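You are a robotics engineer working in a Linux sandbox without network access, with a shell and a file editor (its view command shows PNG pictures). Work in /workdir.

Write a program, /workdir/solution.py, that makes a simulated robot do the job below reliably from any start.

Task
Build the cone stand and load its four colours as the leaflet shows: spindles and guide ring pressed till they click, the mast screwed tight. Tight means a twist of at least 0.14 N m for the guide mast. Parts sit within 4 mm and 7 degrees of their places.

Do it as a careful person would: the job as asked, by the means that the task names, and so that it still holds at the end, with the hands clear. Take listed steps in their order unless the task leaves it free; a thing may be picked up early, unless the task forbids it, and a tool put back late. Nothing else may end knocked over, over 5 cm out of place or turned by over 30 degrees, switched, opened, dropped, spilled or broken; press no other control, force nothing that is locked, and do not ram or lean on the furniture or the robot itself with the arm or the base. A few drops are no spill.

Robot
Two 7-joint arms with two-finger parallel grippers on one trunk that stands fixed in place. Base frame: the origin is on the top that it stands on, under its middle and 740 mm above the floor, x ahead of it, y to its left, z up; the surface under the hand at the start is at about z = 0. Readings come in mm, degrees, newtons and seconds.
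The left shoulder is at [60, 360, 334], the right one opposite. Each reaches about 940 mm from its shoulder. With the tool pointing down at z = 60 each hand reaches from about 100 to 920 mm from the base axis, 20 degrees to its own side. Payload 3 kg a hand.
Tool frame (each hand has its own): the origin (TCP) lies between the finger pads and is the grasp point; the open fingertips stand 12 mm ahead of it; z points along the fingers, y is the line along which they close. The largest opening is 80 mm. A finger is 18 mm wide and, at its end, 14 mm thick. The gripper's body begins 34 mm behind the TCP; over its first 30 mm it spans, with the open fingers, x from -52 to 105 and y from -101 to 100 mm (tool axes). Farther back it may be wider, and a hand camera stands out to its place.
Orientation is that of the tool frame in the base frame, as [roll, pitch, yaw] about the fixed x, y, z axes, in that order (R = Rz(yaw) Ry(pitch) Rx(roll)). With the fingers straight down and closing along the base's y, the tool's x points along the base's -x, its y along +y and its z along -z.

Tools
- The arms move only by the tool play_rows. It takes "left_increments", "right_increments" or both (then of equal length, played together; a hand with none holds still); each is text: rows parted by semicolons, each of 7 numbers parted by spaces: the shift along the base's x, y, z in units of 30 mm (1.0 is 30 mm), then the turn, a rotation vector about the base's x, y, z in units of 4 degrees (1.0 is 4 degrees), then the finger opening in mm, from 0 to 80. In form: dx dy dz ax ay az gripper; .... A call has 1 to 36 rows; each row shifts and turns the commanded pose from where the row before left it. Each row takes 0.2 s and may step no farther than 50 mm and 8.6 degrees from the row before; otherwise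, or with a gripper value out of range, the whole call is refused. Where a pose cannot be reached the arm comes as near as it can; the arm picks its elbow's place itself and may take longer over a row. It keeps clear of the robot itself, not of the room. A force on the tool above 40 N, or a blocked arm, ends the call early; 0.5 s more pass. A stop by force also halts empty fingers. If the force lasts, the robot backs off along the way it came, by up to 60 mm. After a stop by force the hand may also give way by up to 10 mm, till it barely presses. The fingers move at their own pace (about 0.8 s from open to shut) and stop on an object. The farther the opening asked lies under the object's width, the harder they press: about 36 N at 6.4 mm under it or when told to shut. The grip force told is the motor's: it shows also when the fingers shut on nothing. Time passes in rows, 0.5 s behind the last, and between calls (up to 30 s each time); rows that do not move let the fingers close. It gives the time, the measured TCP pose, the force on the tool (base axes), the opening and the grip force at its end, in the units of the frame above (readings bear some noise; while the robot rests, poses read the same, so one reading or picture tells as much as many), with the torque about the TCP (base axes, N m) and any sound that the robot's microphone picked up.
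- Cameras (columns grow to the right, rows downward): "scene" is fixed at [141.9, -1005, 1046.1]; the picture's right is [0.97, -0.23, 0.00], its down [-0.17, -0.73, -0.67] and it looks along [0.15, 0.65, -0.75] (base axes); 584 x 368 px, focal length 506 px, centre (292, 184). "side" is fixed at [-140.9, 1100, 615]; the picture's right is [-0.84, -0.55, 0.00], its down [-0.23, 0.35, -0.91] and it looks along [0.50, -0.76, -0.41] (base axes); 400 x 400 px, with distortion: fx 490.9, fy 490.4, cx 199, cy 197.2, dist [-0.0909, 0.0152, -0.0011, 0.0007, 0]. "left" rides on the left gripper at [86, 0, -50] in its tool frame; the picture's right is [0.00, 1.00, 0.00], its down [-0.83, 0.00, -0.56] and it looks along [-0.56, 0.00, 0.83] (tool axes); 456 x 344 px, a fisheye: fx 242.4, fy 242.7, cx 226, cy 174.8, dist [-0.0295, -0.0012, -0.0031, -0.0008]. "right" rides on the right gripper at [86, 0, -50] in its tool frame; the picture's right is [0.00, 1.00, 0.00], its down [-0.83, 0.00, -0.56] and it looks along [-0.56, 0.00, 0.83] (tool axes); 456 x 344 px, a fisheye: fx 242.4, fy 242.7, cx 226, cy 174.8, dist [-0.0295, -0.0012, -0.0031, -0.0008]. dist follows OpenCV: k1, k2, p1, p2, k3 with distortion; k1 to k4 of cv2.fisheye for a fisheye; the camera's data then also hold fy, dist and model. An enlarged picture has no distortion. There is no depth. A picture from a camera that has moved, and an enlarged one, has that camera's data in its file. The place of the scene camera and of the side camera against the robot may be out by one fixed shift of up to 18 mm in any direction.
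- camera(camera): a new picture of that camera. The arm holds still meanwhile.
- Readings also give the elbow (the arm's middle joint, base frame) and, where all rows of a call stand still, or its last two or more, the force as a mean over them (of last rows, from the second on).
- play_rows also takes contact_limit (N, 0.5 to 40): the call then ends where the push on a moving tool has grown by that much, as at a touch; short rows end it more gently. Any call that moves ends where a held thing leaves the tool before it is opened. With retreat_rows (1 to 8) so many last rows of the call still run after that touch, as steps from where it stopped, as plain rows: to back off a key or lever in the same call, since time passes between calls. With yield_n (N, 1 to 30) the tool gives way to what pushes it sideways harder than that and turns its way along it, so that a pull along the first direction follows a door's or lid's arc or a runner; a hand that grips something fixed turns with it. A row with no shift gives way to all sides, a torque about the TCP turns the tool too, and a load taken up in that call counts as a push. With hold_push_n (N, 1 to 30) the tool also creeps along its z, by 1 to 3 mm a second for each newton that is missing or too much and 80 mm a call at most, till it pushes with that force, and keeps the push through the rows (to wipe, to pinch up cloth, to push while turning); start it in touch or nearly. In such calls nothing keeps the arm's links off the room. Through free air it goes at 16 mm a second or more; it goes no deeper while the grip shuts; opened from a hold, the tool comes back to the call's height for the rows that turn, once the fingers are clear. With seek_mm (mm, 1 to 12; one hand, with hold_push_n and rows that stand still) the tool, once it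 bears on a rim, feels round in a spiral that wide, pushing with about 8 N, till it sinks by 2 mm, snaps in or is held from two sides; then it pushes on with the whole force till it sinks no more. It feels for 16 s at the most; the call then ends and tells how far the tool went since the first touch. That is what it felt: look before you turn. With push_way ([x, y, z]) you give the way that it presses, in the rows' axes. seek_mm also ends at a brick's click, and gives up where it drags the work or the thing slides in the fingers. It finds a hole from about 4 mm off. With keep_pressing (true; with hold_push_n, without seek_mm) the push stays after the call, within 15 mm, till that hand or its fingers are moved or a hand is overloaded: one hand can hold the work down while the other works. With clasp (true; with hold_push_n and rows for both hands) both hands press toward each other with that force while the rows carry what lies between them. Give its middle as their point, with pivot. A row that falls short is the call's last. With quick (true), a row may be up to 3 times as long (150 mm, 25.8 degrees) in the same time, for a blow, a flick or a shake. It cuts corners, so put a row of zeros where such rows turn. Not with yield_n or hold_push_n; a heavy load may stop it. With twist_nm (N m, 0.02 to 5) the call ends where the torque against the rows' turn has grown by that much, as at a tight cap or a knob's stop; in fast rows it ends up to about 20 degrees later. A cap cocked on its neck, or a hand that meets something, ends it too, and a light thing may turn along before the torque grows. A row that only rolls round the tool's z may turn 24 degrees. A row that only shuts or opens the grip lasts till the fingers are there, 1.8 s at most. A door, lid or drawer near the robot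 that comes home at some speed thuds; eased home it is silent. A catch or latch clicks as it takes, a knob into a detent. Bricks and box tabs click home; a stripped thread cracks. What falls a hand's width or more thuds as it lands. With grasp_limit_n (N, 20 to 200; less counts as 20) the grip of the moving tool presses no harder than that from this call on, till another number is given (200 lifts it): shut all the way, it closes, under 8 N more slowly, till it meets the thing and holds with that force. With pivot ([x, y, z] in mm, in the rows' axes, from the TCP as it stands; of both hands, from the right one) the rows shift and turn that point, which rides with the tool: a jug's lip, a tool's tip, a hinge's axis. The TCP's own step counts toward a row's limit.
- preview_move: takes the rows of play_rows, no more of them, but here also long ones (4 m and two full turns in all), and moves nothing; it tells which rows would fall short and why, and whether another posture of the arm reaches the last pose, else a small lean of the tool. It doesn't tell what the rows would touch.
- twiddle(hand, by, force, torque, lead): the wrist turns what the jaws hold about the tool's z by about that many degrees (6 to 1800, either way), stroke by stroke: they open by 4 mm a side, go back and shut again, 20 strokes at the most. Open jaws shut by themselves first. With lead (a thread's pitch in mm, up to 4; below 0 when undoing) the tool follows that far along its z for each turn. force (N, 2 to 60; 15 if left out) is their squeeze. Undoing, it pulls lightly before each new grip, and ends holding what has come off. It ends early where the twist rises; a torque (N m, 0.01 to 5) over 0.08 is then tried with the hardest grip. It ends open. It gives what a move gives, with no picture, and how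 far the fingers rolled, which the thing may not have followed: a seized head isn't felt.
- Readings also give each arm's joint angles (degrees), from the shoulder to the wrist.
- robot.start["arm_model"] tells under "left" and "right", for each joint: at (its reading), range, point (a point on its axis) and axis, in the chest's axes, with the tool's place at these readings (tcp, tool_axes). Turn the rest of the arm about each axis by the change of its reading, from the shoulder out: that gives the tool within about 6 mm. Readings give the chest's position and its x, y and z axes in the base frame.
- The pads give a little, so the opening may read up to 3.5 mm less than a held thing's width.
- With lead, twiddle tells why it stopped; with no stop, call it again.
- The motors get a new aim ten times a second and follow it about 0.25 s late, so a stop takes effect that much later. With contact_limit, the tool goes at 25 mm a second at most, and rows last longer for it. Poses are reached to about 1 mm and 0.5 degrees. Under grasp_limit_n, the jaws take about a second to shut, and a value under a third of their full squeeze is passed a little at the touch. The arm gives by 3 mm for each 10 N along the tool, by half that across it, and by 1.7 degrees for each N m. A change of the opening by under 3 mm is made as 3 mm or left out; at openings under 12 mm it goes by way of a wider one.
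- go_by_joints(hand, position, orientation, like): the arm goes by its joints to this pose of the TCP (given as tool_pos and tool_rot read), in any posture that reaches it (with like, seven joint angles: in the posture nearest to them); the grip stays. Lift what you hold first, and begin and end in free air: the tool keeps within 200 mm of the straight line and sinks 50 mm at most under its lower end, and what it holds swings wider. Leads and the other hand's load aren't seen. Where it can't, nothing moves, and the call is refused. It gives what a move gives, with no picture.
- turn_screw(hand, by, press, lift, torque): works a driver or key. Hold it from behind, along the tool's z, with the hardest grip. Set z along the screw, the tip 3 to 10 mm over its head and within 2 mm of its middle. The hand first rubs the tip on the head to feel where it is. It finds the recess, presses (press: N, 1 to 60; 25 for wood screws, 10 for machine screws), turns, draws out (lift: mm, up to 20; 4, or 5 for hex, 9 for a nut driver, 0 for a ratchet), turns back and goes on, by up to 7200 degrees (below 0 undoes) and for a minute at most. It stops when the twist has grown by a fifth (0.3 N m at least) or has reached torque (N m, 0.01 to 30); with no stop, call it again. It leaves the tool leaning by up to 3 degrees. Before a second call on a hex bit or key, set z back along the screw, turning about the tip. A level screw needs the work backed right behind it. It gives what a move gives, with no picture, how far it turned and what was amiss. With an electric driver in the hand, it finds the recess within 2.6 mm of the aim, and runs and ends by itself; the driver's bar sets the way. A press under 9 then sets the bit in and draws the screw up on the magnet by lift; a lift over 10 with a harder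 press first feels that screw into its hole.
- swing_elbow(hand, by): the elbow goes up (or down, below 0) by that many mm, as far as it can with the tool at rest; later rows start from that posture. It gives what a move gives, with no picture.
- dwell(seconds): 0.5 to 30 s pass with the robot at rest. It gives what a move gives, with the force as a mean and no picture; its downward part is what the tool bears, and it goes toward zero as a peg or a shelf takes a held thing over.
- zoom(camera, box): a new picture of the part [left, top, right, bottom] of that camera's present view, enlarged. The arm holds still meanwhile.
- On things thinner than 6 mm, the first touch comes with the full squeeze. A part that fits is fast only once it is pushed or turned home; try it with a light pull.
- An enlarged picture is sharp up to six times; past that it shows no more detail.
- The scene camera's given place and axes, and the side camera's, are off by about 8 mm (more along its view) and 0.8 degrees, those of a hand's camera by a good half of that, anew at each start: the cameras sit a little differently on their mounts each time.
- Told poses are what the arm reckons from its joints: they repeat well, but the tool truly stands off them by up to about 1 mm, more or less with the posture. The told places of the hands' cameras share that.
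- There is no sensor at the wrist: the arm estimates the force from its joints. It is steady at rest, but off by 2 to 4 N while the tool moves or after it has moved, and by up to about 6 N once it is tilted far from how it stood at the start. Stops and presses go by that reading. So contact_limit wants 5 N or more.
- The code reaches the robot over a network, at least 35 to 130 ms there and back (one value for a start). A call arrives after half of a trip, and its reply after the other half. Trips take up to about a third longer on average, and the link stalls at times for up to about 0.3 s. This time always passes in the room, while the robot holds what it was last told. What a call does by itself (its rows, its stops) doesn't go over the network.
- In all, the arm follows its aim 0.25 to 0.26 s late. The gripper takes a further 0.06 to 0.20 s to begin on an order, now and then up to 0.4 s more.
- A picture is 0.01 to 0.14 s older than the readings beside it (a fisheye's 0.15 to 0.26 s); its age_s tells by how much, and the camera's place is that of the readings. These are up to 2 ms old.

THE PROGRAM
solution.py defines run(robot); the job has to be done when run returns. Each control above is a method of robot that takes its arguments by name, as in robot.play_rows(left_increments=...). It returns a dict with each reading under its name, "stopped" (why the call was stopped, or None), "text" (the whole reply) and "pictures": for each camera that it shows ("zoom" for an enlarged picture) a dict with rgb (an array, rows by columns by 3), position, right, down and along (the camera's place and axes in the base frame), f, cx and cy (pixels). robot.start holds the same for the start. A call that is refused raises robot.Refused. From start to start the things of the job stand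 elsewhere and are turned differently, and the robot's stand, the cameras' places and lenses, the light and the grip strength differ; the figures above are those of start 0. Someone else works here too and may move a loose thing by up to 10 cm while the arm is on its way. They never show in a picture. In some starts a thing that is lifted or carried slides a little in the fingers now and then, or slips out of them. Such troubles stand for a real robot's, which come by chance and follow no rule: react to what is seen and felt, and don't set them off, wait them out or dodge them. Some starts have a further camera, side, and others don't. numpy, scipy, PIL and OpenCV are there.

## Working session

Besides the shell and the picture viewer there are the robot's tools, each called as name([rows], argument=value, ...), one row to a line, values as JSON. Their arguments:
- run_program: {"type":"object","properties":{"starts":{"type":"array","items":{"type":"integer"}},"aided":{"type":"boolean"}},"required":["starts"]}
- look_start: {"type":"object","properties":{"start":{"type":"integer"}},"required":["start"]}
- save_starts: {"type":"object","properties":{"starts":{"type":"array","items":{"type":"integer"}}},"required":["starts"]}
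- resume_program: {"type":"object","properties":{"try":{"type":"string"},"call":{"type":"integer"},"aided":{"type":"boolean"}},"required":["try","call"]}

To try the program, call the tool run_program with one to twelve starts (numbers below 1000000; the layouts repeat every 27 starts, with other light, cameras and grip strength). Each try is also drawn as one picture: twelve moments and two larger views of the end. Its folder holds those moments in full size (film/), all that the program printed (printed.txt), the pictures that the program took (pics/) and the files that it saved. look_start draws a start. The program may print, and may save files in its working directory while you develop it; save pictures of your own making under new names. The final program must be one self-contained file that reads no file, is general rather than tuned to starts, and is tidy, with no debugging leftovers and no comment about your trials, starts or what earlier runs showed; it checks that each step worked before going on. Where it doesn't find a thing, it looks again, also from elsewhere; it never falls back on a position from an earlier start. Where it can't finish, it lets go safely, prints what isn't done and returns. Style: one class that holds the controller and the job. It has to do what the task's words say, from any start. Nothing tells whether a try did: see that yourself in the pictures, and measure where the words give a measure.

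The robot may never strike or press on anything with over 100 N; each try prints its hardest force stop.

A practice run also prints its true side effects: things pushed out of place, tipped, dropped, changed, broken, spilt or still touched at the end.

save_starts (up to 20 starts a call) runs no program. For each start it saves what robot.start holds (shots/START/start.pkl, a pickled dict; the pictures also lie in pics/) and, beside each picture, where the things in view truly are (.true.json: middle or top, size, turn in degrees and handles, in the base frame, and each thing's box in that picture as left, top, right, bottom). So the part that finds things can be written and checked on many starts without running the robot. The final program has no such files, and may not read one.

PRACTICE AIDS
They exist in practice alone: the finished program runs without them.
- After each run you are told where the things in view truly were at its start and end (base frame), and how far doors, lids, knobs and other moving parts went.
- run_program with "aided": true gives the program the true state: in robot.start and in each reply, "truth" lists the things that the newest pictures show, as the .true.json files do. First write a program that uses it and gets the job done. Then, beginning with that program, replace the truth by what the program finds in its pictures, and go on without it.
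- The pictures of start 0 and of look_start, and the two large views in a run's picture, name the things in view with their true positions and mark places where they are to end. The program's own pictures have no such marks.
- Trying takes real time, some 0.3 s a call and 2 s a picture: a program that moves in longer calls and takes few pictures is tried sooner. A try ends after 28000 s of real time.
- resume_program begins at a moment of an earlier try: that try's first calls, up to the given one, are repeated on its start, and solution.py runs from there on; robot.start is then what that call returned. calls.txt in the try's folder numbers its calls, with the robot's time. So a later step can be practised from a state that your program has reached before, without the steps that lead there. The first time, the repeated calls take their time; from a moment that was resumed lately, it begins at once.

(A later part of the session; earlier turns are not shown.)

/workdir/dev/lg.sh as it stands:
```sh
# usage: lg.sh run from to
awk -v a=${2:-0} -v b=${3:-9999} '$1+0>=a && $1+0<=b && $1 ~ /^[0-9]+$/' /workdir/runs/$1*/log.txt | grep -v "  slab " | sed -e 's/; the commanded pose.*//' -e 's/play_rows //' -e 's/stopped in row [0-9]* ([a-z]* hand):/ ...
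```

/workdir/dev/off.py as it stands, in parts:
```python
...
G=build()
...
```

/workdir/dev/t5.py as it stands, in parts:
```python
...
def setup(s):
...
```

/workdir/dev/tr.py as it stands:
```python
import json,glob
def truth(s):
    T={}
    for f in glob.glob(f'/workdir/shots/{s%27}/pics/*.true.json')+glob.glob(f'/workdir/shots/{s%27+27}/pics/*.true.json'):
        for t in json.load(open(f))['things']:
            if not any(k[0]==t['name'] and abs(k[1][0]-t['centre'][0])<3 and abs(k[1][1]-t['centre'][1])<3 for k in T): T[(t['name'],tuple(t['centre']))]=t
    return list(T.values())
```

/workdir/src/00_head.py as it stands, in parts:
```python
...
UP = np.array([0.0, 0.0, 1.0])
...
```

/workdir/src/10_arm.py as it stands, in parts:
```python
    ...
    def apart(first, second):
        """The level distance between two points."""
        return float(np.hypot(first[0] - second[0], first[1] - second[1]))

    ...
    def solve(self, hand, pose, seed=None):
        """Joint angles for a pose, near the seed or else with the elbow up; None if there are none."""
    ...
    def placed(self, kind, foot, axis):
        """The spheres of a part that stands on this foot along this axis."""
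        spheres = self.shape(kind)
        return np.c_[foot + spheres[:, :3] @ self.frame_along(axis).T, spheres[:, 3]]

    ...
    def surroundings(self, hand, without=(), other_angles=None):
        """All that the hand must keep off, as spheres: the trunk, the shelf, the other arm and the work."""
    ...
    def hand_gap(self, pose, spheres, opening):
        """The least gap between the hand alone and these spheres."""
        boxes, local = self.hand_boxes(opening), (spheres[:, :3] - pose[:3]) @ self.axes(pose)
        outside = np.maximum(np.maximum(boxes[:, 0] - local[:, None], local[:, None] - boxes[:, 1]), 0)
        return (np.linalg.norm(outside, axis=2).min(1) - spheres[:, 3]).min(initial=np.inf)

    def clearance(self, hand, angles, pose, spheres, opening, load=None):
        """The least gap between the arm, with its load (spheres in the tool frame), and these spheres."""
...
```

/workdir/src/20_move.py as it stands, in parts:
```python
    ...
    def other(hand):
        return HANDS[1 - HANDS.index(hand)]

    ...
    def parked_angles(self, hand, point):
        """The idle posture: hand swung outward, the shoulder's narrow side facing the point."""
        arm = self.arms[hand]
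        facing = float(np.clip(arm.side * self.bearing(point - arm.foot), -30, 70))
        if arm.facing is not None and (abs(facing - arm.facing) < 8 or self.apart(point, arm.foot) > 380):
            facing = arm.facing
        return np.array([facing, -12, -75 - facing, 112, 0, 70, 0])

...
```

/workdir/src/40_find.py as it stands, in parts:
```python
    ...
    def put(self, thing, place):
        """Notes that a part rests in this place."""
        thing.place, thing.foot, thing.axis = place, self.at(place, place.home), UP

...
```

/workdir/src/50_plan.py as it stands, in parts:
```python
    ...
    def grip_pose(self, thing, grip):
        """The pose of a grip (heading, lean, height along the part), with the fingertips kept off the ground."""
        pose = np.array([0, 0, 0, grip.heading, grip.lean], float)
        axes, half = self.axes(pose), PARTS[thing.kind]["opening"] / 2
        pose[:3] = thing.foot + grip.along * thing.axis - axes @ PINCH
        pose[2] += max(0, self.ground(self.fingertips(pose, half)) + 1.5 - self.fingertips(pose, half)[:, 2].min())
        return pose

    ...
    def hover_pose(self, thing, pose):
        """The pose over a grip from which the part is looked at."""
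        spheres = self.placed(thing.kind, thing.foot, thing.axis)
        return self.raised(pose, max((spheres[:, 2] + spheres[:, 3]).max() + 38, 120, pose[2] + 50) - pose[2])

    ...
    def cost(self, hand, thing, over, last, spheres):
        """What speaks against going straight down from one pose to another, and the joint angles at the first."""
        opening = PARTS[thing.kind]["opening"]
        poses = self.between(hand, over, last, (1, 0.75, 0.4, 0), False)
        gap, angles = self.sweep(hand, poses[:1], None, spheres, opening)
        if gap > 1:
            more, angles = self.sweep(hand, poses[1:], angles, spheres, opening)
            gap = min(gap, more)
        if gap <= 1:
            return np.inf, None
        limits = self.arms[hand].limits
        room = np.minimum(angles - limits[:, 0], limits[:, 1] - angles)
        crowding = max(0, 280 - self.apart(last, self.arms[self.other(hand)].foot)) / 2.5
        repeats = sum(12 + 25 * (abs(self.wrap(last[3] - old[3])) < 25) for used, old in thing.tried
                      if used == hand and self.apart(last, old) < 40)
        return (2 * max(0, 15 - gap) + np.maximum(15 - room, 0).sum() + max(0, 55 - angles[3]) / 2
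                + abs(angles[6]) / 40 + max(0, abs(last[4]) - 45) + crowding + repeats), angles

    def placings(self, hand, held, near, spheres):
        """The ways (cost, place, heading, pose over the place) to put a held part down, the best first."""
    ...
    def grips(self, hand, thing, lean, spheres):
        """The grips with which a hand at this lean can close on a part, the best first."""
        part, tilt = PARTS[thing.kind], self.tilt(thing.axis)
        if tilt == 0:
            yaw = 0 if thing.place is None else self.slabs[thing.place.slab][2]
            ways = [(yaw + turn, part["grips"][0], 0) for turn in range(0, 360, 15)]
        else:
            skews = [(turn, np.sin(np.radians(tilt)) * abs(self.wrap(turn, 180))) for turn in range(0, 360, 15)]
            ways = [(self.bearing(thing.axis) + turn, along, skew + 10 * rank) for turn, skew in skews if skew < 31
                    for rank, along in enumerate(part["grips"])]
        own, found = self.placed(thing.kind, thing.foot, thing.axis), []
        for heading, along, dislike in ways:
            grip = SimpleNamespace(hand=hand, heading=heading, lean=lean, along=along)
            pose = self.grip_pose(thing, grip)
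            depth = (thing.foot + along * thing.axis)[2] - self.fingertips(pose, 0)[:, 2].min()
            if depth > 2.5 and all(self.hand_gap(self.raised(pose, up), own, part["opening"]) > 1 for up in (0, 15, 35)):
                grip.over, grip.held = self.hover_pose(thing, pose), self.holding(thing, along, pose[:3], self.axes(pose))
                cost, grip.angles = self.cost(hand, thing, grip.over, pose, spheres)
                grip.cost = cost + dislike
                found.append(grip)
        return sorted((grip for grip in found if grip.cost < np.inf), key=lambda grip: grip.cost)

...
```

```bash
                                      [*self.level_freedoms(1.5), [0, 0, 0, *(24 * ring.axis)]])
        return turned @ frame[:, 0], score

    def look_closely(self, hand, thing):
        """Measures a part that the hand hovers over."""
        part = PARTS[thing.kind]
        middle = self.middle(thing.kind, thing.foot, thing.axis)
        view = self.look(hand, middle, part["frame"])
        foot, axis, score = self.recognise([view], thing, thing.foot, thing.axis,
                                           self.level_freedoms(12, 8 * (self.tilt(thing.axis) > 30)))
        if score < 0.9 * part["sure"]:
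            self.forget(thing, middle)
            raise self.Trouble("the %s is not where it was" % thing.name)
        thing.foot, thing.axis = foot, axis
        if thing.kind == "ring":
            thing.spoke, score = self.fit_spokes(view, thing)
            if score < 0.4:
                raise self.Trouble("the ring's spokes are not clear")

    def approach(self, thing):
        """Brings a hand over a part, following it if it has been moved. Returns the grip and its pose."""
        for _ in range(4):
            grip, expected = self.choose_grip(thing), thing.foot
            hand, opening = grip.hand, PARTS[thing.kind]["opening"]
            thing.tried.append((hand, grip.over))
            self.park(self.other(hand), thing.foot)
            self.arms[hand].opening = opening
            self.travel(hand, grip.over)
            self.refresh(self.look(hand))
            if self.apart(thing.foot, expected) < 14:
                self.look_closely(hand, thing)
                pose = self.grip_pose(thing, grip)
                way_down = self.between(hand, self.hover_pose(thing, pose), pose, (0, 0.5, 0.8, 1), False)
                if self.sweep(hand, way_down, self.joints(hand), self.surroundings(hand, [thing]), opening)[0] > 0:
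                    return grip, pose
        raise self.Trouble("no hand got over the %s" % thing.name)

    def descend(self, hand, pose, contact_limit):
        """Gets right over a pose and goes down to it, or till the hand touches."""
        self.leg(hand, self.raised(pose, max(self.pose(hand)[2] - pose[2] - 5, 10)))
        self.glide(hand, pose, contact_limit=contact_limit)

    def grasp(self, thing):
        """Closes a hand on a part where it is. Returns the hand."""
        grip, pose = self.approach(thing)
        hand, part = grip.hand, PARTS[thing.kind]
        self.descend(hand, pose, 12)
        if not self.arrived(hand, pose):
            raise self.Trouble("the %s hand met something on its way down to the %s" % (hand, thing.name))
        self.set_opening(hand, part["squeeze"])
        self.call("dwell", seconds=0.7)
        if abs(self.state[hand + "_width"] + 1 - 2 * self.radius(thing.kind, grip.along)) > 6:
            self.set_opening(hand, part["opening"])
            raise self.Trouble("the fingers missed the %s" % thing.name)
        self.arms[hand].held = self.holding(thing, grip.along, *self.measured(hand))
        self.forget(thing, pose[:3])
        return hand

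    def lose(self, hand):
        """Notes that the part has left the hand."""
        arm = self.arms[hand]
        thing, arm.held = arm.held.thing, None
        self.forget(thing, self.measured(hand)[0])
        raise self.Trouble("the %s slipped out of the %s hand" % (thing.name, hand))

    def check_grip(self, hand):
        """Makes sure that the fingers still have their part: by their opening or, for the soft pad, by sight."""
        held = self.arms[hand].held
        if held is not None and held.thing.kind == "pad":
            self.check_hold(hand)
        elif held is not None and self.call("dwell", seconds=1.0)[hand + "_width"] < 4:
            self.lose(hand)

    def check_hold(self, hand):
        """Looks at how the part lies in the fingers now."""
        held = self.arms[hand].held
        thing, (foot, axis) = held.thing, self.carried(held, *self.measured(hand))
        view = self.look(hand, self.middle(thing.kind, foot, axis), PARTS[thing.kind]["frame"] + 12)
        if view.opening < 4:
            self.lose(hand)
        place, axes = view.tool
        closing, pinch = axes[:, 1], place + axes @ PINCH
        aside = [*(2 * closing), 0, 0, 0]
        foot, axis, _ = self.fit_part([view], thing, foot, axis, [aside, [0, 0, 30, 0, 0, 0]], reluctance=0.06)
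        slides = [[*(8 * axis), 0, 0, 0], [*(5 * np.cross(closing, axis)), 0, 0, 0], [0, 0, 0, *(16 * closing)], aside]
        foot, axis, score = self.fit_part([view], thing, foot, axis, slides, pinch, reluctance=0.06)
        if thing.kind == "pad" and self.state[hand + "_grasp_force"] < PAD_GRIP:
            if score < 0.45 or (pinch - self.middle("pad", foot, axis))[2] > 14:
                self.lose(hand)
        if score < 0.4:
            self.check_grip(hand) if thing.kind != "pad" else None
            raise self.Trouble("it is not clear how the %s lies in the fingers" % thing.name)
        held.foot, held.axis = (foot - place) @ axes, axis @ axes

    # ------------------------------------------------------------------ putting parts down

    def present(self, hand, to_seat=True):
        """Brings the held part over a place and measures both. Returns the place and the heading."""
        held = self.arms[hand].held
        for _ in range(4):
            place, heading, over = self.choose_placing(hand, to_seat)
            held.thing.tried.append((hand, over))
            self.travel(hand, over)
            self.refresh(self.look(hand))
            self.check_hold(hand)
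            now = self.place_poses(held, place, heading)[0]
            if self.suits(held, place) and self.apart(now, over) < 10 and abs(now[4] - over[4]) < 6:
                return place, heading
        raise self.Trouble("the %s could not be brought over its place" % held.thing.name)

    def sight_pin(self, hand, place):
        """Measures a held pin's tip and its hole in one picture. Returns the hole's middle."""
        held, hole = self.arms[hand].held, self.at(place, place.entry)
        foot, axis = self.carried(held, *self.measured(hand))
        view = self.look(hand, (foot + hole) / 2 + 8 * UP, 26)
        hole, score = self.fit_hole(view, hole, 4)
        tip, _, fit = self.fit_part([view], held.thing, foot, axis, self.level_freedoms(3), least_shown=0.15)
        if min(score, fit) < GOOD_FIT:
            raise self.Trouble("the %s's tip or its hole is not clear" % held.thing.name)
        held.foot = (tip - view.tool[0]) @ view.tool[1]
        return hole

    def nudge(self, hand, shift, count=1, **options):
        return self.rows(hand, [(np.asarray(shift, float) / count, np.zeros(3))] * count, **options)

    def lower(self, hand, place, heading, foot):
        """Lowers the held part straight down till its foot is at a point or it touches. Returns what is left."""
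        self.descend(hand, self.held_pose(self.arms[hand].held, place, heading, foot), 10)
        return self.held_foot(hand)[2] - foot[2]

    def enter_hole(self, hand, place, heading):
        """Sets a pin's tip into its hole, dabbing round the point where that is seen if need be."""
        hole, name = self.sight_pin(hand, place), self.arms[hand].held.thing.name
        if self.lower(hand, place, heading, hole + 3 * UP) > 2:
            raise self.Trouble("the %s touched down early" % name)
        for offset in [np.zeros(3), *self.circle(np.zeros(3), 1.5, 6)[:, :3], *self.circle(np.zeros(3), 3.0, 10)[:, :3]]:
            for _ in range(2):
                miss = (hole + offset - self.held_foot(hand)) * [1, 1, 0]
                if np.linalg.norm(miss) > 0.6:
                    self.nudge(hand, miss)
            self.nudge(hand, (hole - self.held_foot(hand) - 4.5 * UP) * UP, 7, contact_limit=6)
            if self.held_foot(hand)[2] < hole[2] - 2.5:
                return
            self.nudge(hand, 3 * UP)
        raise self.Trouble("the %s did not find its hole" % name)

    def set_down(self, hand, place, heading):
        """Sets the held part into its hole, over its pin or onto the table."""
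        held = self.arms[hand].held
        if place.slab == "table":
            self.lower(hand, place, heading, self.at(place, place.home - 1))
        elif held.thing.kind in PIN_IN_BLOCK:
            self.enter_hole(hand, place, heading)
            if place.slab == "block":
                self.nudge(hand, (place.home + 1 - self.held_foot(hand)[2]) * UP, 6, contact_limit=6)
        elif held.thing.kind == "ring":
            self.lower(hand, place, heading, self.at(place, place.entry - 4))
        else:
            last = self.place_poses(held, place, heading)[1]
            if self.lower(hand, place, heading, self.carried(held, last[:3], self.axes(last))[0] - UP) > 13:
                raise self.Trouble("the %s did not go down its spindle" % held.thing.name)

    def press_home(self, hand):
        """Pushes the held part down till it clicks."""
        thing = self.arms[hand].held.thing
        seeking = dict(seek_mm=4) if thing.kind == "ring" else {}
        for force in (22, 30, 30):
            text = self.rest(hand, 8, hold_push_n=force, push_way=[0, 0, -1], **seeking)["text"]
            thing.fast = any(sound in text.partition("heard")[2] for sound in ("snap", "click"))
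            if thing.fast:
                return
        if self.held_foot(hand)[2] > thing.goal.entry - 2.5:
            raise self.Trouble("the %s did not go onto its seat" % thing.name)

    def tighten(self, hand):
        """Screws the held mast in till the twist tells that it is tight; the fingers end open."""
        arm, mast = self.arms[hand], self.arms[hand].held.thing
        knob = mast.goal.home + PARTS["mast"]["grips"][0] + PINCH[2] + 2
        self.nudge(hand, -3 * UP, 3, contact_limit=6)
        for turn in (360, 1800, 1800, 1800):
            reply = self.call("twiddle", hand=hand, by=turn, force=15, lead=MAST_PITCH, torque=MAST_TWIST)
            arm.aim, arm.opening = self.measured(hand), reply[hand + "_width"]
            mast.fast = "rose to the torque" in reply["text"]
            if mast.fast:
                return
            if abs(knob - arm.aim[0][2]) > 3:
                self.nudge(hand, (knob - arm.aim[0][2]) * UP, 4, contact_limit=8)

    def let_go(self, hand, place):
        """Opens the fingers round a part that is in its place and lifts the hand off it."""
        arm = self.arms[hand]
        thing, (foot, axis) = arm.held.thing, self.carried(arm.held, *self.measured(hand))
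        arm.held = None
        if place.slab == "table":
            thing.foot, thing.axis = np.array([*foot[:2], place.home]), axis if place.tilt else UP
        else:
            self.put(thing, place)
        self.set_opening(hand, PARTS[thing.kind]["opening"])
        pose = self.pose(hand)
        self.leg(hand, self.raised(pose, max(self.hover_pose(thing, pose)[2], 135) - pose[2]), speed=15.0)

    def check_seat(self, hand, thing):
        """Looks whether a part is on its seat and home."""
        seat = thing.goal
        view = self.look(hand, self.middle(thing.kind, thing.foot, UP), PARTS[thing.kind]["frame"] + 8)
        foot, _, score = self.fit_part([view], thing, self.at(seat, seat.home + 3), UP, self.level_freedoms(3, lift=12),
                                       reluctance=0.04)
        if score < 0.4:
            self.forget(thing, foot)
            raise self.Trouble("the %s is not on its seat" % thing.name)
        home = foot[2] < seat.home + 3
        thing.done = {"mast": home and thing.fast, "pad": True, "cone": home}.get(thing.kind, home or thing.fast)
        if not thing.done:
            thing.foot[2] = max(foot[2], seat.home)
            raise self.Trouble("the %s is not home" % thing.name)

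    # ------------------------------------------------------------------ the job

    def advance(self, thing):
        """Takes a part from wherever it is onto its seat, or else to a place from which that can be done."""
        hand, place = self.holder(thing), None
        if hand is None:
            if thing.foot is None:
                self.search(thing)
                if thing.place is thing.goal and thing.kind in ("pad", "cone"):
                    return self.check_seat(next(hand for hand in HANDS if self.arms[hand].facing is None), thing)
            start, hand = thing.place, self.grasp(thing)
            if start is thing.goal and thing.kind != "cone":
                place = start
            else:
                rise = 45 + (0 if start is None else start.entry - start.home)
                self.leg(hand, self.raised(self.pose(hand), rise), speed=14.0)
        if place is None:
            self.check_hold(hand)
            place, heading = self.present(hand)
            self.set_down(hand, place, heading)
        if place is thing.goal and thing.kind == "mast":
            self.tighten(hand)
        elif place is thing.goal and thing.kind in ("spindle", "ring"):
            self.press_home(hand)
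        self.let_go(hand, place)
        if place is thing.goal:
            self.check_seat(hand, thing)

    def back_off(self):
        """Lifts the working hand, with whatever it holds, clear of the work."""
        for hand in HANDS:
            arm, pose = self.arms[hand], self.pose(hand)
            low = pose[2] if arm.held is None else min(pose[2], self.held_foot(hand)[2])
            if arm.facing is None and low < 200:
                with contextlib.suppress(self.Trouble):
                    self.glide(hand, self.raised(pose, max(CARRY_FLOOR - low, 0) + 20), contact_limit=20)

    def persist(self, step, *arguments, until=lambda: True):
        """Does a step till it has worked, backing off each time that it fails."""
        for _ in range(MAX_ATTEMPTS):
            try:
                step(*arguments)
                if until():
                    return
            except self.Trouble as trouble:
                print("Trying again:", trouble)
                self.back_off()
        raise self.Stuck("too many attempts at one step")

    def assign_seats(self):
        """Gives each part its seat on the plate, the cones as the leaflet shows."""
        for kind, part in PARTS.items():
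            things = [thing for thing in self.things if thing.kind == kind]
            if kind == "cone":
                things.sort(key=lambda cone: self.colour_plan.index(cone.tint))
            for thing, point in zip(things, CORNERS if len(things) > 1 else [(0.0, 0.0)]):
                thing.goal = self.new_place("plate", point, part["entry"], part["home"])

    def build(self):
        self.persist(self.survey)
        self.assign_seats()
        for hand in reversed(HANDS):
            self.persist(self.calibrate, hand)
        for thing in self.things:
            if thing.foot is None:
                self.persist(self.search, thing)
        order = sorted(self.things, key=lambda thing: (list(PARTS).index(thing.kind), -thing.goal.point[0], -thing.goal.point[1]))
        for thing in order:
            self.persist(self.advance, thing, until=lambda: thing.done)

    def clear_hand(self, hand):
        """Puts down what a hand may still hold and takes it away from the work."""
        arm = self.arms[hand]
        if arm.held is not None:
            with contextlib.suppress(self.Trouble):
                place, heading = self.present(hand, to_seat=False)
                self.set_down(hand, place, heading)
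                self.let_go(hand, place)
        if arm.held is not None:
            pose = self.pose(hand)
            self.glide(hand, self.raised(pose, 14 - pose[2]), contact_limit=8)
            arm.held = None
            self.set_opening(hand, 80)
        if arm.facing is None:
            self.withdraw(hand)

    def run(self):
        try:
            self.build()
        except self.Stuck as reason:
            print("Stopping:", reason)
        for hand in HANDS:
            with contextlib.suppress(self.Trouble):
                self.clear_hand(hand)
        undone = [thing.name for thing in self.things if not thing.done]
        print("Not done: " + ", ".join(undone) if undone else "The cone stand is built and loaded.")


def run(robot):
    ConeStand(robot).run()
E
cat > dev/hooks.py <<'E'


# ======== development hooks ========
import pickle as _pk, traceback as _tb, time as _time, copy as _copy
np.set_printoptions(precision=1, suppress=True, linewidth=200)
_LOG = []; _VIEWS = []; _N = [0]; _FITS = []
def _log(*a):
    _LOG.append('%3d ' % _N[0] + ' '.join(str(x) for x in a))
_call = ConeStand.call
def _call2(self, name, **k):
    _N[0] += 1
    r = _call(self, name, **k)
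    t = r['text']
    extra = [l for l in t.split('\n') if any(w in l for w in ('heard', 'stopped', 'out of reach', 'went since', 'rolled', 'fall'))]
    h = k.get('hand') or ('left' if 'left_increments' in k else 'right')
    if extra or name == 'twiddle':
        _log('  !', name, h, 't=%.0f' % r['t'], np.array(r[h + '_tool_pos']), 'F', r[h + '_contact_force'], 'T', r[h + '_wrist_torque'], 'w', r[h + '_width'], r[h + '_grasp_force'], ' | '.join(extra)[:330])
    return r
ConeStand.call = _call2
_look = ConeStand.look
def _look2(self, hand, point=None, radius=None):
    v = _look(self, hand, point, radius)
    held = self.arms[hand].held
    _VIEWS.append(dict(n=_N[0], hand=hand, pic=v.lens, tool=v.tool, width=v.opening, truth=self.state.get('truth'), tag=_tb.extract_stack()[-2].name,
                       joints={h: self.joints(h) for h in HANDS}, facing={h: self.arms[h].facing for h in HANDS},
                       snap=_copy.deepcopy(dict(things=self.things, slabs=self.slabs, held=held,
                                               err=self.arms[hand].camera_error, white=self.arms[hand].white, exposure=self.arms[hand].exposure))))
    return v
ConeStand.look = _look2
_TN = {'mast': 'guide mast', 'spindle': 'cone spindle', 'pad': 'felt pad', 'cone': 'embroidery cone', 'ring': 'guide ring'}
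def _true(self, thing, foot, axis):
    T = [t for t in (self.state.get('truth') or []) if _TN[thing.kind] in t['name']]
    if not T or foot is None: return ''
    mid = self.middle(thing.kind, foot, axis)
    t = min(T, key=lambda t: np.linalg.norm(mid - t['centre']))
    return 'true-est %s tilt %s/%.0f' % (t['centre'] - mid, t['tilt'], self.tilt(axis))
def _wrap(name, after=None):
    f = getattr(ConeStand, name)
    def g(self, *a, **k):
        try:
            r = f(self, *a, **k)
        except (ConeStand.Trouble, ConeStand.Stuck) as e:
            if not getattr(e, 'seen', 0): e.seen = 1; _log('TROUBLE', name, e, '' if not _FITS else 'fit %.2f' % _FITS[-1][2])
            raise
        if after: after(self, r, *a, **k)
        return r
    setattr(ConeStand, name, g)
_wrap('fit_part', lambda s, r, *a, **k: _FITS.append(r))
_wrap('survey', lambda s, r: _log('survey', s.slabs['plate'], s.slabs['block'], s.slabs['sheet'], s.colour_plan, [t.name for t in s.things if t.foot is None]))
_wrap('calibrate', lambda s, r, h: _log('cal', h, s.arms[h].camera_error, s.slabs['plate']))
_wrap('choose_grip', lambda s, r, t: _log('GRIP', t.name, t.foot, '' if t.axis[2] == 1 else np.round(t.axis, 2).tolist(), r.hand, '%.0f %.0f %.0f c%.0f' % (r.heading, r.lean, r.along, r.cost), 't=%.0f' % s.state['t']))
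_wrap('choose_placing', lambda s, r, *a, **k: _log('  to', r[0].slab, np.array(r[0].point), r[0].tilt, r[2][3:]))
_wrap('look_closely', lambda s, r, h, t: _log('  close', t.foot, '%.2f' % _FITS[-1][2], _true(s, t, t.foot, t.axis)))
_wrap('grasp', lambda s, r, t, *a, **k: _log('  picked', s.state[r + '_width'], s.state[r + '_grasp_force']))
_wrap('press_home', lambda s, r, h, *a, **k: _log('  pressed', s.held_foot(h)))
_wrap('set_down', lambda s, r, h, *a, **k: _log('  set down', s.held_foot(h)))
_wrap('sight_pin', lambda s, r, h, p: _log('  pin hole', r - s.at(p, p.entry), 'tip %.2f' % _FITS[-1][2], s.arms[h].held.foot))
def _gl(s, r, h, goal, *a, **k):
    d = s.pose(h) - goal; d[3] = s.wrap(d[3])
    if np.abs(d).max() > 2 and not r['stopped']: _log('  off pose', h, d, s.state[h + '_contact_force'], s.joints(h))
_wrap('glide', _gl)
_wrap('advance'); _wrap('lose'); _wrap('present'); _wrap('persist')
_wrap('search', lambda s, r, t: _log('  FOUND', t.name, t.foot, np.round(t.axis, 2).tolist(), t.place and t.place.slab, '%.2f' % _FITS[-1][2], _true(s, t, t.foot, t.axis)))
_wrap('move_slab', lambda s, r, n, p: _log('  slab', n, p) if s.colour_plan else None)
_wrap('find_standing', lambda s, r, v, ts: _log('  refound', [(t.name, t.foot) for t in r]) if r and s.things[0].goal else None)
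def _nh(s, r, h):
    held = s.arms[h].held
    _log('  hold', held.thing.kind, held.foot, '%.1f' % np.degrees(np.arctan2(held.axis[0], -held.axis[2])), '%.2f' % _FITS[-1][2], _true(s, held.thing, *s.carried(held, *s.measured(h))), 'w', s.state[h + '_width'], s.state[h + '_grasp_force'])
_wrap('check_hold', _nh)
_wrap('check_seat', lambda s, r, h, t: _log('  seat fit', _FITS[-1][0] - t.foot, '%.2f' % _FITS[-1][2], _true(s, t, t.foot, t.axis)))
def run(robot):
    c = ConeStand(robot); t0 = _time.process_time(); t1 = _time.time()
    try:
        c.run()
    except Exception:
        _log(_tb.format_exc()); print(_tb.format_exc()[-200:])
    _log('cpu', _time.process_time() - t0, 'real', _time.time() - t1, 't', c.state['t'])
    open('log.txt', 'w').write('\n'.join(_LOG) + '\n')
    _pk.dump(dict(views=_VIEWS, start={k: v for k, v in robot.start.items()}), open('data.pkl', 'wb'))
E
python - <<'E'
s=open('/workdir/dev/off.py').read()
a=s.index('def restore'); b=s.index('def at(')
s=s[:a]+'''def upgrade(c,s):
    """old snapshots -> new API"""
    slabs={'table':np.zeros(3),'plate':s['plate'],'block':s['block'],'sheet':s['sheet']}; c.slabs=slabs
    for i,t in enumerate(s['things']):
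        P=G['PARTS'][t.kind]; t.tried=[]; t.lost_at=None
        t.goal=c.new_place('plate',tuple(map(float,t.seat)) if t.seat is not None else (G['CORNERS'][(i-1)%4] if t.kind not in('mast','ring') else (0.,0.)),P['entry'],P['home'])
        t.place=t.goal if t.seat is not None else (c.slot(t.kind,(float(t.slot),0.)) if t.slot is not None else None)
    s['slabs']=slabs
def restore(d,e,c=None):
    import copy
    c=c or make(d['start']); s=copy.deepcopy(e['snap']); h=e['hand']
    if 'slabs' not in s: upgrade(c,s)
    c.things,c.slabs=s['things'],s['slabs']
    for a in c.arms.values(): a.held=None
    for k,j in e.get('joints',{}).items(): c.state[k+'_joint angles']=j; c.arms[k].facing=e['facing'][k]
    c.arms[h].held=s['held']; c.arms[h].camera_error=s['err']; c.arms[h].white=s['white']; c.arms[h].exposure=s.get('exposure',1.0)
    return c,mkview(c,h,e['pic'],e['tool'],e['width'])
'''+s[b:]
open('/workdir/dev/off.py','w').write(s)
E
sed -i 's/grep -v "  plate \\\["/grep -v "  slab "/' dev/lg.sh
cat > dev/t5.py <<'E'
from off import *
from tr import truth
np.set_printoptions(precision=0,suppress=True,linewidth=160)
def setup(s):
    st=pickle.load(open(f'/workdir/shots/{s}/start.pkl','rb')); c=make(st); U=truth(s)
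    g=lambda n:[t for t in U if n in t['name']]
    b=g('base')[0]; c.slabs['plate']=np.array([*b['centre'][:2],b['yaw']+90.])
    if g('leaflet'):
        l=g('leaflet')[0]; a=l['yaw']+90; c.slabs['sheet']=np.array([*(l['centre'][:2]-96*c.yawed(a)[:2,0]),a])
    pins=g('mast')+g('cone spindle')
    p=pins[0]; a=p['yaw']+90
    if not g('mast'): return None
    c.slabs['block']=np.array([*(p['centre'][:2]-100*c.yawed(a)[:2,0]),a])
    for th,sl in zip(c.things[:5],(100,50,0,-50,-100)): c.put(th,c.slot(th.kind,(float(sl),0.)))
    for th,t in zip(c.things[5:9],g('pad')): th.foot=np.array([*t['centre'][:2],0.])
    for th in c.things[9:]:
        t=g(th.tint+' embroidery' if th.kind=='cone' else 'guide ring')
        if t: th.foot=np.array([*t[0]['centre'][:2],0.])
    c.colour_plan=list(G['COLOURS']); c.assign_seats()
    return c
def dest(c,g):
    h=g.hand; th=g.held.thing
    sc=c.surroundings(h,[th],c.parked_angles(c.other(h),th.foot))
    return next(c.placings(h,g.held,th.foot,sc))
if __name__=='__main__':
  for s in map(int,sys.argv[1:]):
    c=setup(s)
    if c is None: continue
    c.arms['left'].facing=0.; out=[]; t0=time.time()
    for th in c.things:
        if th.foot is None: out.append('?'); continue
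        try:
            g=c.choose_grip(th); h=g.hand; d=dest(c,g)
            out.append('%s%s%d%s'%(th.kind[0],h[0].upper(),g.lean,'' if d[1] is th.goal else '>'+d[1].slab)+(' %s c%.0f'%(th.foot[:2],g.cost) if th.kind=='ring' else ''))
            c.arms[h].facing=None; o=c.other(h); c.arms[o].facing=c.parked_angles(o,th.foot)[0]
        except c.Trouble as e: out.append('FAIL %s %s'%(th.kind,th.foot))
        c.put(th,th.goal)
    print(s,' '.join(out),round(time.time()-t0),flush=True)
E
sh dev/mk.sh; cd dev; (python t5.py 0 1 2 3 4 5 6 7 8 9 10 11 12 > /tmp/o1 2>&1 &) ; timeout 560 python t5.py 13 14 15 16 17 18 19 20 21 22 23 24 25 26; cat /tmp/o1
```

```text
built
13 mR0 sR12 sR12 sR12 sR-12 pL42 pL42 pL0 pL0 cL0 cL0 cL0 cL0 rR12 [ 366. -418.] c5 23
14 mR0 sR12 sR-12 sR12 sL42 pL32 pL42 pR0 pL0 cL0 cL0 cL0 cL0 rR0 [ 468. -398.] c0 21
15 mR0 sR12 sR-12 sR12 sR-12 pL42 pL32 pR0 pL12 cL0 cL0 cL0 cL0 rL-12 [ 383. -383.] c1 25
16 mR0 sR12 sR-12 sR12 sR-12 pL32 pL42 pL0 pR0 cR0 cL0 cL0 cL0 rR22 [ 291. -452.] c9 27
17 mR0 sR12 sR-12 sR12 sR-12 pL42 pL32 pR0 pL12 cL0 cL0 cR0 cL0 rR0 [ 413. -435.] c4 27
18 mR0 sR12 sR12 sL42 sL42 pL42 pL32 pL0 pR0 cR0 cR42 cL0 cL0 rL-12 [ 330. -394.] c3 22
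19 mR0 sR12 sL12 sR12 sR-12 pL42 pL42 pR12 pR-12 cR0 cR42 cR32 cL0 rR0 [ 393. -446.] c7 36
20 mR0 sR12 sR12 sR12 sR-12 pL42 pL32 pR0 pL12 cL0 cR42 cL0 cL0 rR0 [ 450. -410.] c0 21
21 mR0 sR12 sR-12 sR12 sR-12 pL42 pL32 pL0 pL32 cL0 cL0 cR0 cR32 rR12 [ 347. -441.] c7 21
22 mR0 sR12 sR-12 sR12 sL32 pL42 pL42 pL0 pL0 cL0 cL0 cL0 cL0 rR12 [ 356. -446.] c6 23
23 mR0 sR12 sR-12 sR12 sR0 pR42 pL32 pR0 pL0 cL0 cL0 cL0 cL0 rR42 [ 226. -397.] c9 25
24 mR0 sR12 sR-12 sR12 sL42 pL42 pL42 pR0 pL0 cL0 cL0 cL0 cL0 rL0 [ 270. -371.] c28 20
25 mR0 sR12 sR-12 sR12 sR-12 pL42 pL32 pL0 pL0 cL0 cL0 cL0 cL0 rL-12 [ 325. -418.] c4 19
26 mR0 sR12 sR-12 sR12 sR-12 pR42 pR0 pR0 pL42 cL0 cL0 cL0 cL0 rR0 [ 407. -446.] c5 18
0 mR0 sR12 sR12 sR12 sR-12 pL42 pL32 pR0 pL0 cL0 cL0 cL0 cL0 rL-12 [ 270. -436.] c23 27
1 mR0 sR12 sR12 sR12 sL42 pL22 pL42 pR0 pL12 cL0 cR42 cR0 cL0 rL0 [ 273. -391.] c26 24
2 mR0 sR12 sR12 sR12 sR-12 pL42 pL32 pL0 pL12 cL0 cL0 cL0 cL0 rR0 [ 446. -416.] c0 22
3 mR0 sR12 sR12 sR12 sR-12 pL32 pL32 pL0 pL0 cL0 cR42 cL0 cL0 rL-12 [ 369. -410.] c3 22
4 mR0 sR12 sR-12 sR12 sL42 pL42 pL32 pL0 pL12 cL0 cL0 cL0 cL0 rL-12 [ 278. -417.] c22 27
5 mR0 sR12 sR-12 sR12 sR-12 pL42 pL42 pL0 pL0 cL0 cR42 cR12 cL0 rL-22 [ 328. -436.] c1 25
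6 mR0 sR12 sR-12 sR12 sL42 pL32 pL42 pL0 pL0 cL0 cR42 cL0 cL0 rR42 [ 228. -408.] c8 19
7 mR0 sR12 sR-12 sR12 sR-12 pR12 pL42 pL0 pL0 cL0 cR42 cR0 cL0 rR42 [ 224. -435.] c8 21
8 mR0 sR12 sR12 sR12 sR-12 pL42 pL32 pR0 pL42 cL0 cL0 cL0 cL0 rL0 [ 245. -302.] c35 18
9 mR0 sR12 sR22 sR12 sR-12 pL42 pL32 pL0 pL0 cL0 cL0 cL0 cL0 rL-22 [ 202. -391.] c56 30
10 mR0 sR12 sR12 sR12 sR-12 pL32 pL42 pL0 pL0 cL0 cL0 cL0 cL0 rL-12 [ 270. -433.] c23 23
11 mR0 sR12 sR-12 sR12 sR-12 pR32 pL42 pL0 pL0 cL0 cL0 cL0 cL0 rR12 [ 393. -434.] c0 17
12 mR0 sR12 sL22 sL32 sL42 pL42 pL32 pR0 pL0 cL0 cR42 cR0 cL0 rL-12 [ 276. -433.] c21 24
```

```bash
cd /workdir; ls runs | tail -12; for s in 4 10; do echo == $s; W=260 sh dev/lg.sh 021_start$s 0 9999 | awk '/GRIP guide ring/{f=1} f' | head -14; done; echo; W=260 sh dev/lg.sh 021_start7 0 9999 | grep -n "40 N\|limit\|blocked" | head; for s in 1 5 8; do W=260 sh dev/lg.sh 021_start$s 0 9999 | grep "GRIP guide ring"; done
```

```text
019_start3
019_start4
020_start0
020_start4
021_start1
021_start10
021_start3
021_start4
021_start5
021_start7
021_start8
021_start9
== 4
431 GRIP guide ring [ 269.3 -425.7 0. ] left [105. -12.]
435 ! left t=883 [ 281.2 -413.3 163.9] F [0.2, 0.5, 1.3] T [0.01, 0.13, -0.08] w 44.0 0.1 left hand out of reach, approached as far as the arm can: row 4 (row 4: the arm would meet the other arm; short by 11.0 mm and 0.0 degrees)
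435 off pose left [12.1 11.7 13.9 0. 0.2] [0.2, 0.5, 1.3] [ 38.5 76.3 71.6 62.6 -73.5 69.5 23.4]
435 TROUBLE grasp the left hand did not get to its pose
436 GRIP guide ring [ 269.3 -425.7 0. ] left [105. -12.]
440 ! left t=896 [ 280. -413.4 167.5] F [-1.0, 0.4, 1.0] T [0.0, 0.06, -0.05] w 44.0 0.1 left hand out of reach, approached as far as the arm can: row 4 (row 4: the arm would meet the other arm; short by 12.0 mm and 0.0 degrees)
440 off pose left [10.9 11.6 17.5 0.3 0.2] [-1.0, 0.4, 1.0] [ 37.4 81.1 79.7 62.4 -82.1 74.3 24.6]
440 TROUBLE grasp the left hand did not get to its pose
441 ! left t=896 [ 280.3 -413.3 167.8] F [-0.8, 0.4, 1.0] T [-0.02, 0.06, -0.04] w 44.0 0.0 left hand out of reach, approached as far as the arm can: row 1 (row 1: the arm would meet the other arm; short by 5.0 mm and 0.0 degrees)
441 off pose left [ 0.3 0.1 -9.7 0. -0.1] [-0.8, 0.4, 1.0] [ 37.3 81. 79.6 62.5 -82.1 74.2 24.6]
441 GRIP guide ring [ 269.3 -425.7 0. ] left [105. -12.]
442 ! left t=898 [ 280.5 -413.3 168.8] F [-0.9, 0.2, 0.0] T [0.03, 0.05, -0.02] w 44.0 0.1 left hand out of reach, approached as far as the arm can: row 1 (row 1: the arm would meet the other arm; short by 6.0 mm and 0.0 degrees)
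442 off pose left [ 0.2 0. -41.2 0. 0. ] [-0.9, 0.2, 0.0] [ 37.3 80.9 79.7 62.5 -82. 74.3 24.6]
442 TROUBLE grasp the left hand did not get to its pose
== 10
436 GRIP guide ring [ 263.3 -435.5 0. ] left [105. -12.]
440 ! left t=866 [ 288.1 -412.7 177.8] F [-1.4, 2.3, 0.0] T [-0.21, -0.16, 0.02] w 43.8 0.0 left hand out of reach, approached as far as the arm can: row 3 (row 3: the arm would meet the other arm; short by 9.0 mm and 0.0 degrees)
440 off pose left [25. 22.1 27.8 0. 0.1] [-1.4, 2.3, 0.0] [ 38.2 76. 73.1 61.9 -74.3 71.2 22.8]
440 TROUBLE grasp the left hand did not get to its pose
441 GRIP guide ring [ 263.3 -435.5 0. ] left [105. -12.]
445 ! left t=876 [ 287.2 -412.5 184.1] F [-0.7, 1.4, 0.1] T [-0.15, -0.07, -0.01] w 43.8 0.0 left hand out of reach, approached as far as the arm can: row 3 (row 3: the arm would meet the other arm; short by 10.0 mm and 0.0 degrees)
445 off pose left [24.1 22.3 34.1 -0.1 -0. ] [-0.7, 1.4, 0.1] [ 37.3 78.2 77.5 62. -78.3 73.6 23.1]
445 TROUBLE grasp the left hand did not get to its pose
446 GRIP guide ring [ 263.3 -435.5 0. ] left [105. -12.]
450 ! left t=887 [ 287.2 -412.8 184.4] F [-1.0, 2.1, 1.0] T [-0.17, -0.01, -0.01] w 43.8 0.0 left hand out of reach, approached as far as the arm can: row 3 (row 3: the arm would meet the other arm; short by 10.0 mm and 0.0 degrees)
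450 off pose left [24.1 22. 34.4 0. -0.2] [-1.0, 2.1, 1.0] [ 37.3 78.2 77.7 62.1 -78.6 73.6 23.2]
450 TROUBLE grasp the left hand did not get to its pose
451 GRIP guide ring [ 263.3 -435.5 0. ] left [105. -12.]
455 ! left t=897 [ 287.9 -412. 184. ] F [0.9, 1.7, 0.8] T [-0.3, 0.24, 0.08] w 43.8 0.1 left hand out of reach, approached as far as the arm can: row 3 (row 3: the arm would meet the other arm; short by 10.0 mm and 0.0 degrees)

87:307 ! left t=638 [499.6 408. 12.8] F [0.4, 1.2, 0.3] T [-0.15, 0.13, -0.05] w 74.2 0.1 the force on the tool passed its limit at 40 N (the readings are from after the stop)
422 GRIP guide ring [ 272.3 -396.3 0. ] left [105. 0.]
436 GRIP guide ring [ 263.3 -435.5 0. ] left [105. -12.]
441 GRIP guide ring [ 263.3 -435.5 0. ] left [105. -12.]
446 GRIP guide ring [ 263.3 -435.5 0. ] left [105. -12.]
451 GRIP guide ring [ 263.3 -435.5 0. ] left [105. -12.]
433 GRIP guide ring [ 329.8 -441.7 0. ] left [120. -22.]
414 GRIP guide ring [ 249.5 -302.7 0. ] left [105. 0.]
425 GRIP guide ring [ 244.4 -301.4 0. ] left [135. 0.]
```

```bash
cd /workdir; W=260 sh dev/lg.sh 021_start7 295 325; sed -n 300,312p runs/021_start7/calls.txt | cut -c1-330; cat > dev/t13.py <<'E'
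from t5 import *
for s in map(int,sys.argv[1:]):
    c=setup(s)
    if c is None: continue
    for th in c.things[:-1]: c.put(th,th.goal)
    th=c.things[-1]; out=[]
    if th.foot is None: continue
    for h in G['HANDS']:
        sc=c.surroundings(h,[th],c.parked_angles(c.other(h),th.foot))
        for ln in (0,12,22,32,42,-12,-22):
            g=c.grips(h,th,ln,sc)
            if g:
                p=next(c.placings(h,g[0].held,th.foot,sc),None)
                out.append('%s%d:%.0f+%s'%(h[0].upper(),ln,g[0].cost,'%.0f'%p[0] if p else '-'))
    print(s,th.foot[:2],'d%.0f'%c.apart(th.foot,c.arms['right'].foot),' '.join(out))
E
cd dev; python t13.py 0 1 4 5 8 9 10 12 24
```

```text
295 mounted [260.5 61.7 45.1]
299 seat fit [ 0.9 -0.4 -1. ] 0.88 true-est [-0.1 -1.2 0.5] tilt 0
299 GRIP felt pad [499.2 398.9 0. ] left [180. 0.]
305 close [499.1 408.1 0. ] true-est [-0.1 -1.1 0.5] tilt 0
307 ! left t=638 [499.6 408. 12.8] F [0.4, 1.2, 0.3] T [-0.15, 0.13, -0.05] w 74.2 0.1 the force on the tool passed its limit at 40 N (the readings are from after the stop)
309 picked 53.1 2.0
315 plate [292.9 -1.9 -18.5]
316 hold pad 0.64 [-0.3 -0.2 -0.2 2.2] 0.71 true-est [-0.7 -0.1 0.3] tilt 0 w 52.8 1.8
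318 mounted [228.9 -33.8 46.7]
322 seat fit [ 0.1 -0.2 -1.7] 0.87 true-est [-0.6 -0.6 0.5] tilt 0
322 GRIP red cone [ 446.1 -193.2 0. ] left [120. 0.]
300 625.2 s play_rows
301 628.7 s play_rows
302 630.4 s play_rows
303 631.7 s dwell
304 631.8 s camera
305 632.0 s zoom
306 633.1 s play_rows
307 637.9 s play_rows
308 639.4 s play_rows
309 641.0 s dwell
310 642.9 s play_rows
311 646.5 s play_rows
312 651.3 s play_rows
0 [ 270. -436.] d223 R32:7+6 R42:0+6 L12:27+3 L22:27+4 L32:25+6 L42:24+6 L-12:23+3 L-22:23+5
1 [ 273. -391.] d215 R32:8+6 R42:1+6 L0:26+2 L12:28+3 L22:28+4 L32:27+6 L42:27+6 L-12:26+3 L-22:26+6
4 [ 278. -417.] d225 R32:6+6 R42:0+6 L12:25+3 L22:24+4 L32:24+6 L42:23+6 L-12:22+3 L-22:22+4
5 [ 328. -436.] d278 R12:11+3 R22:4+4 R32:0+6 R42:0+6 R-12:15+3 R-22:8+5 L22:5+4 L32:4+6 L42:3+6 L-22:1+7
8 [ 245. -302.] d194 R32:12+6 R42:5+7 L0:35+2 L12:35+3 L22:35+4 L32:35+6 L42:35+6 L-12:35+3 L-22:35+5
9 [ 202. -391.] d145 L12:79+3 L22:63+4 L32:55+6 L42:55+6 L-12:57+3 L-22:56+5
10 [ 270. -433.] d222 R32:7+6 R42:0+6 L12:27+3 L22:26+4 L32:25+6 L42:25+6 L-12:23+3 L-22:23+5
12 [ 276. -433.] d228 R22:13+4 R32:6+6 R42:0+6 R-22:17+6 L12:25+3 L22:24+4 L32:23+6 L42:22+6 L-12:21+3 L-22:21+6
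24 [ 270. -371.] d210 R32:9+6 R42:2+6 L0:28+2 L12:29+3 L22:29+4 L32:29+6 L42:28+6 L-12:28+4 L-22:28+7
```

```bash
cd /workdir; ls runs/021_start7; cat runs/021_start7/printed.txt | tail -12 | cut -c1-250; grep -h "picked\|close\|GRIP felt" runs/021_start7/log.txt | sed -n 16,30p; grep -c "TOUCH\|changed by as much" runs/021_*/log.txt; grep -h "changed by as much" runs/021_*/log.txt | cut -c1-150 | awk '{print $5,$6,$7,$8,$9,$10,$11,$12,$13,$14,$15,$16,$17,$18,$19,$20}' | head -40
```

```text
calls.txt
data.pkl
film
film.png
log.txt
pics
printed.txt
solution.py
Trying again: the green cone slipped out of the left hand
Trying again: the green cone slipped out of the left hand
Trying again: the left hand did not get to its pose
Trying again: the left hand did not get to its pose
Trying again: the left hand did not get to its pose
ouble("the %s hand did not get to its pose" % hand)
<run_path>.ConeStand.Trouble: the left hand did not get to its pose

257   picked 52.8 1.5
271 GRIP felt pad [469.4 303.2   0. ] left [195.   0.]
282   close [468.7 310.2   0. ] true-est [-0.7 -1.2  0.5] tilt 0
286   picked 52.5 1.7
299 GRIP felt pad [499.2 398.9   0. ] left [180.   0.]
305   close [499.1 408.1   0. ] true-est [-0.1 -1.1  0.5] tilt 0
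309   picked 53.1 2.0
329   close [ 446.4 -189.     0. ] true-est [-1.4 -1.   0. ] tilt 0
332   picked 41.9 38.9
353   close [ 199.6 -244.8    0. ] true-est [-1.6 -0.2  0. ] tilt 0
356   picked 41.9 39.6
377   close [ 410.3 -273.9    0. ] true-est [-1.3 -1.1  0. ] tilt 0
380   picked 42.2 38.8
391   close [ 431.4 -263.9    0. ] true-est [-1.4 -1.1  0. ] tilt 0
394   picked 41.9 38.8
runs/021_start1/log.txt:1
runs/021_start10/log.txt:1
runs/021_start3/log.txt:1
runs/021_start4/log.txt:2
runs/021_start5/log.txt:2
runs/021_start7/log.txt:2
runs/021_start8/log.txt:2
runs/021_start9/log.txt:1
t=174 [326. 18.6 160.7] F [0.3, 3.5, -2.3] T [-0.03, 0.05, -0.05] w 23.4 28.1 stopped
t=194 [317.1 0.5 160.7] F [-1.3, 2.7, 0.0] T [-0.14, 0.04, -0.09] w 23.4 33.1 stopped
t=168 [360.1 -4.1 175.8] F [-1.0, -0.5, 1.7] T [0.1, -0.15, 0.19] w 23.2 35.0 stopped
t=172 [368.6 6.6 160.5] F [1.7, 1.4, -1.6] T [-0.01, -0.19, 0.25] w 23.5 42.3 stopped
t=794 [399.6 -56.5 113.2] F [0.1, 1.3, 4.1] T [0.03, 0.15, -0.12] w 39.1 41.2 stopped
t=170 [311.1 38.5 160.6] F [2.8, 0.9, -2.6] T [0.16, -0.17, -0.09] w 23.5 32.4 stopped
t=846 [313. 38.9 196.8] F [0.7, -0.4, 1.8] T [-0.12, 0.11, 0.11] w 21.3 32.4 stopped
t=186 [292.5 -0.9 159.8] F [-2.0, -0.3, 1.0] T [0.11, 0.01, 0.18] w 23.4 38.9 stopped
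t=812 [258.2 59.9 103.7] F [-1.1, 1.6, 2.0] T [-0.25, 0.1, -0.04] w 41.6 38.3 stopped
t=172 [364.1 2.5 161. ] F [3.9, 1.4, -1.3] T [-0.08, 0.02, 0.08] w 23.4 36.4
t=789 [304.9 41.7 119.6] F [0.0, 2.6, 2.0] T [-0.4, -0.09, 0.12] w 39.0 36.6 stopped
t=166 [358.6 -19.9 160.2] F [-1.0, 4.5, -1.6] T [-0.06, -0.21, 0.14] w 23.5 35.9 stopped
```

```bash
cd /workdir; sed -i 's|crowding = max(0, 280 - self.apart(last, self.arms\[self.other(hand)\].foot)) / 2.5|crowding = max(0, 280 - self.apart(last, self.arms[self.other(hand)].foot))|; s|self.fingertips(pose, half)) + 1.5 - |self.fingertips(pose, half)) + 2.2 - |; s|if depth > 2.5 and|if depth > 2 and|' src/50_plan.py; cat > dev/t14.py <<'E'
from t5 import *
from types import SimpleNamespace as NS
c=setup(9)
for th in c.things[:-1]: c.put(th,th.goal)
th=c.things[-1]; h='right'
print(c.arms[h].limits.T)
sc=c.surroundings(h,[th],c.parked_angles(c.other(h),th.foot))
for ln in (32,42,46):
  for hd in (135,150,165,180,195):
    g=NS(heading=hd,lean=ln,along=17); p=c.grip_pose(th,g); o=c.hover_pose(th,p)
    r=[]
    for q in (p,o):
        a=c.solve(h,q); r.append((a,None if a is None else round(c.clearance(h,a,q,sc,44))))
    print(ln,hd,round(c.hand_gap(p,c.placed('ring',th.foot,UP),44)),r)
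E
cd dev; python t14.py; python - <<'E'
import sys; sys.path.insert(0,'/workdir/dev')
from tr import truth
import numpy as np
for s in range(27):
    U=truth(s)
    out=[]
    for t in U:
        if any(k in t['name'] for k in('pad','embroidery cone','guide ring')):
            d=min(np.hypot(t['centre'][0]-60,t['centre'][1]-y) for y in(-360,360))
            if d<200: out.append('%s %s d%.0f'%(t['name'].split()[-1],t['centre'][:2],d))
    print(s,out)
E
```

```text
[[-164.  -99. -164.    6. -164.  -33. -209.]
 [ 164.   99.  164.  174.  164.  179.  119.]]
32 135 8 [(None, None), (None, None)]
32 150 8 [(None, None), (None, None)]
32 165 8 [(None, None), (None, None)]
32 180 8 [(None, None), (None, None)]
32 195 8 [(None, None), (None, None)]
42 135 8 [(array([-23.,  14.,   0., 170.,  24.,  39.,  -2.]), 16), (None, None)]
42 150 8 [(array([-18.,  14.,   0., 169.,  13.,  39.,  -1.]), 16), (None, None)]
42 165 8 [(array([-13.,  14.,   0., 169.,   2.,  39.,  -0.]), 16), (None, None)]
42 180 8 [(array([ -8.,  14.,  -0., 169.,  -9.,  39.,   1.]), 16), (None, None)]
42 195 8 [(array([ -3.,  14.,  -0., 169., -20.,  39.,   2.]), 16), (None, None)]
46 135 3 [(array([-24.,  16.,   0., 167.,  22.,  43.,  -2.]), 11), (None, None)]
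46 150 3 [(array([-19.,  16.,   0., 166.,  12.,  43.,  -1.]), 11), (array([-20., -11.,  -0., 171.,   8.,  66.,   4.]), 28)]
46 165 3 [(array([-13.,  16.,   0., 166.,   2.,  44.,  -0.]), 11), (array([-14., -10.,  -0., 170.,   1.,  66.,   1.]), 31)]
46 180 3 [(array([ -8.,  16.,  -0., 166.,  -8.,  44.,   0.]), 11), (array([ -7., -10.,   0., 170.,  -5.,  66.,  -3.]), 29)]
46 195 3 [(array([ -2.,  16.,  -0., 167., -18.,  43.,   1.]), 11), (array([ -0., -11.,   0., 171., -12.,  65.,  -6.]), 28)]
0 ['pad [164.0, 253.0] d149']
1 ['cone [190.0, -255.0] d167']
2 ['pad [211.0, 314.0] d158']
3 ['pad [248.0, 296.0] d199', 'cone [205.0, -291.0] d161']
4 []
5 ['pad [230.0, 306.0] d178', 'cone [201.0, -241.0] d185']
6 ['cone [176.0, -244.0] d164', 'ring [228.0, -408.0] d175']
7 ['pad [217.0, 313.0] d164', 'cone [198.0, -245.0] d180', 'ring [224.0, -435.0] d180']
8 ['pad [169.0, 228.0] d171', 'ring [245.0, -302.0] d194']
9 ['cone [181.0, -213.0] d190', 'ring [202.0, -391.0] d145']
10 []
11 ['pad [159.0, 251.0] d147', 'pad [248.0, 389.0] d190']
12 ['pad [223.0, 284.0] d180', 'cone [171.0, -239.0] d164']
13 ['pad [173.0, 252.0] d156']
14 ['pad [192.0, 284.0] d152', 'cone [179.0, -284.0] d141']
15 ['pad [162.0, 239.0] d158', 'cone [201.0, -231.0] d191']
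16 []
17 ['pad [209.0, 243.0] d189']
18 ['pad [223.0, 368.0] d163', 'cone [179.0, -228.0] d178']
19 ['pad [216.0, 291.0] d171', 'cone [180.0, -212.0] d191']
20 ['pad [214.0, 303.0] d164', 'cone [219.0, -279.0] d178']
21 ['pad [162.0, 214.0] d178', 'cone [170.0, -228.0] d172']
22 ['pad [232.0, 293.0] d185']
23 ['pad [196.0, 305.0] d147', 'ring [226.0, -397.0] d170']
24 ['pad [206.0, 312.0] d154', 'pad [253.0, 412.0] d200']
25 ['pad [201.0, 305.0] d151']
26 ['pad [184.0, 298.0] d139']
```

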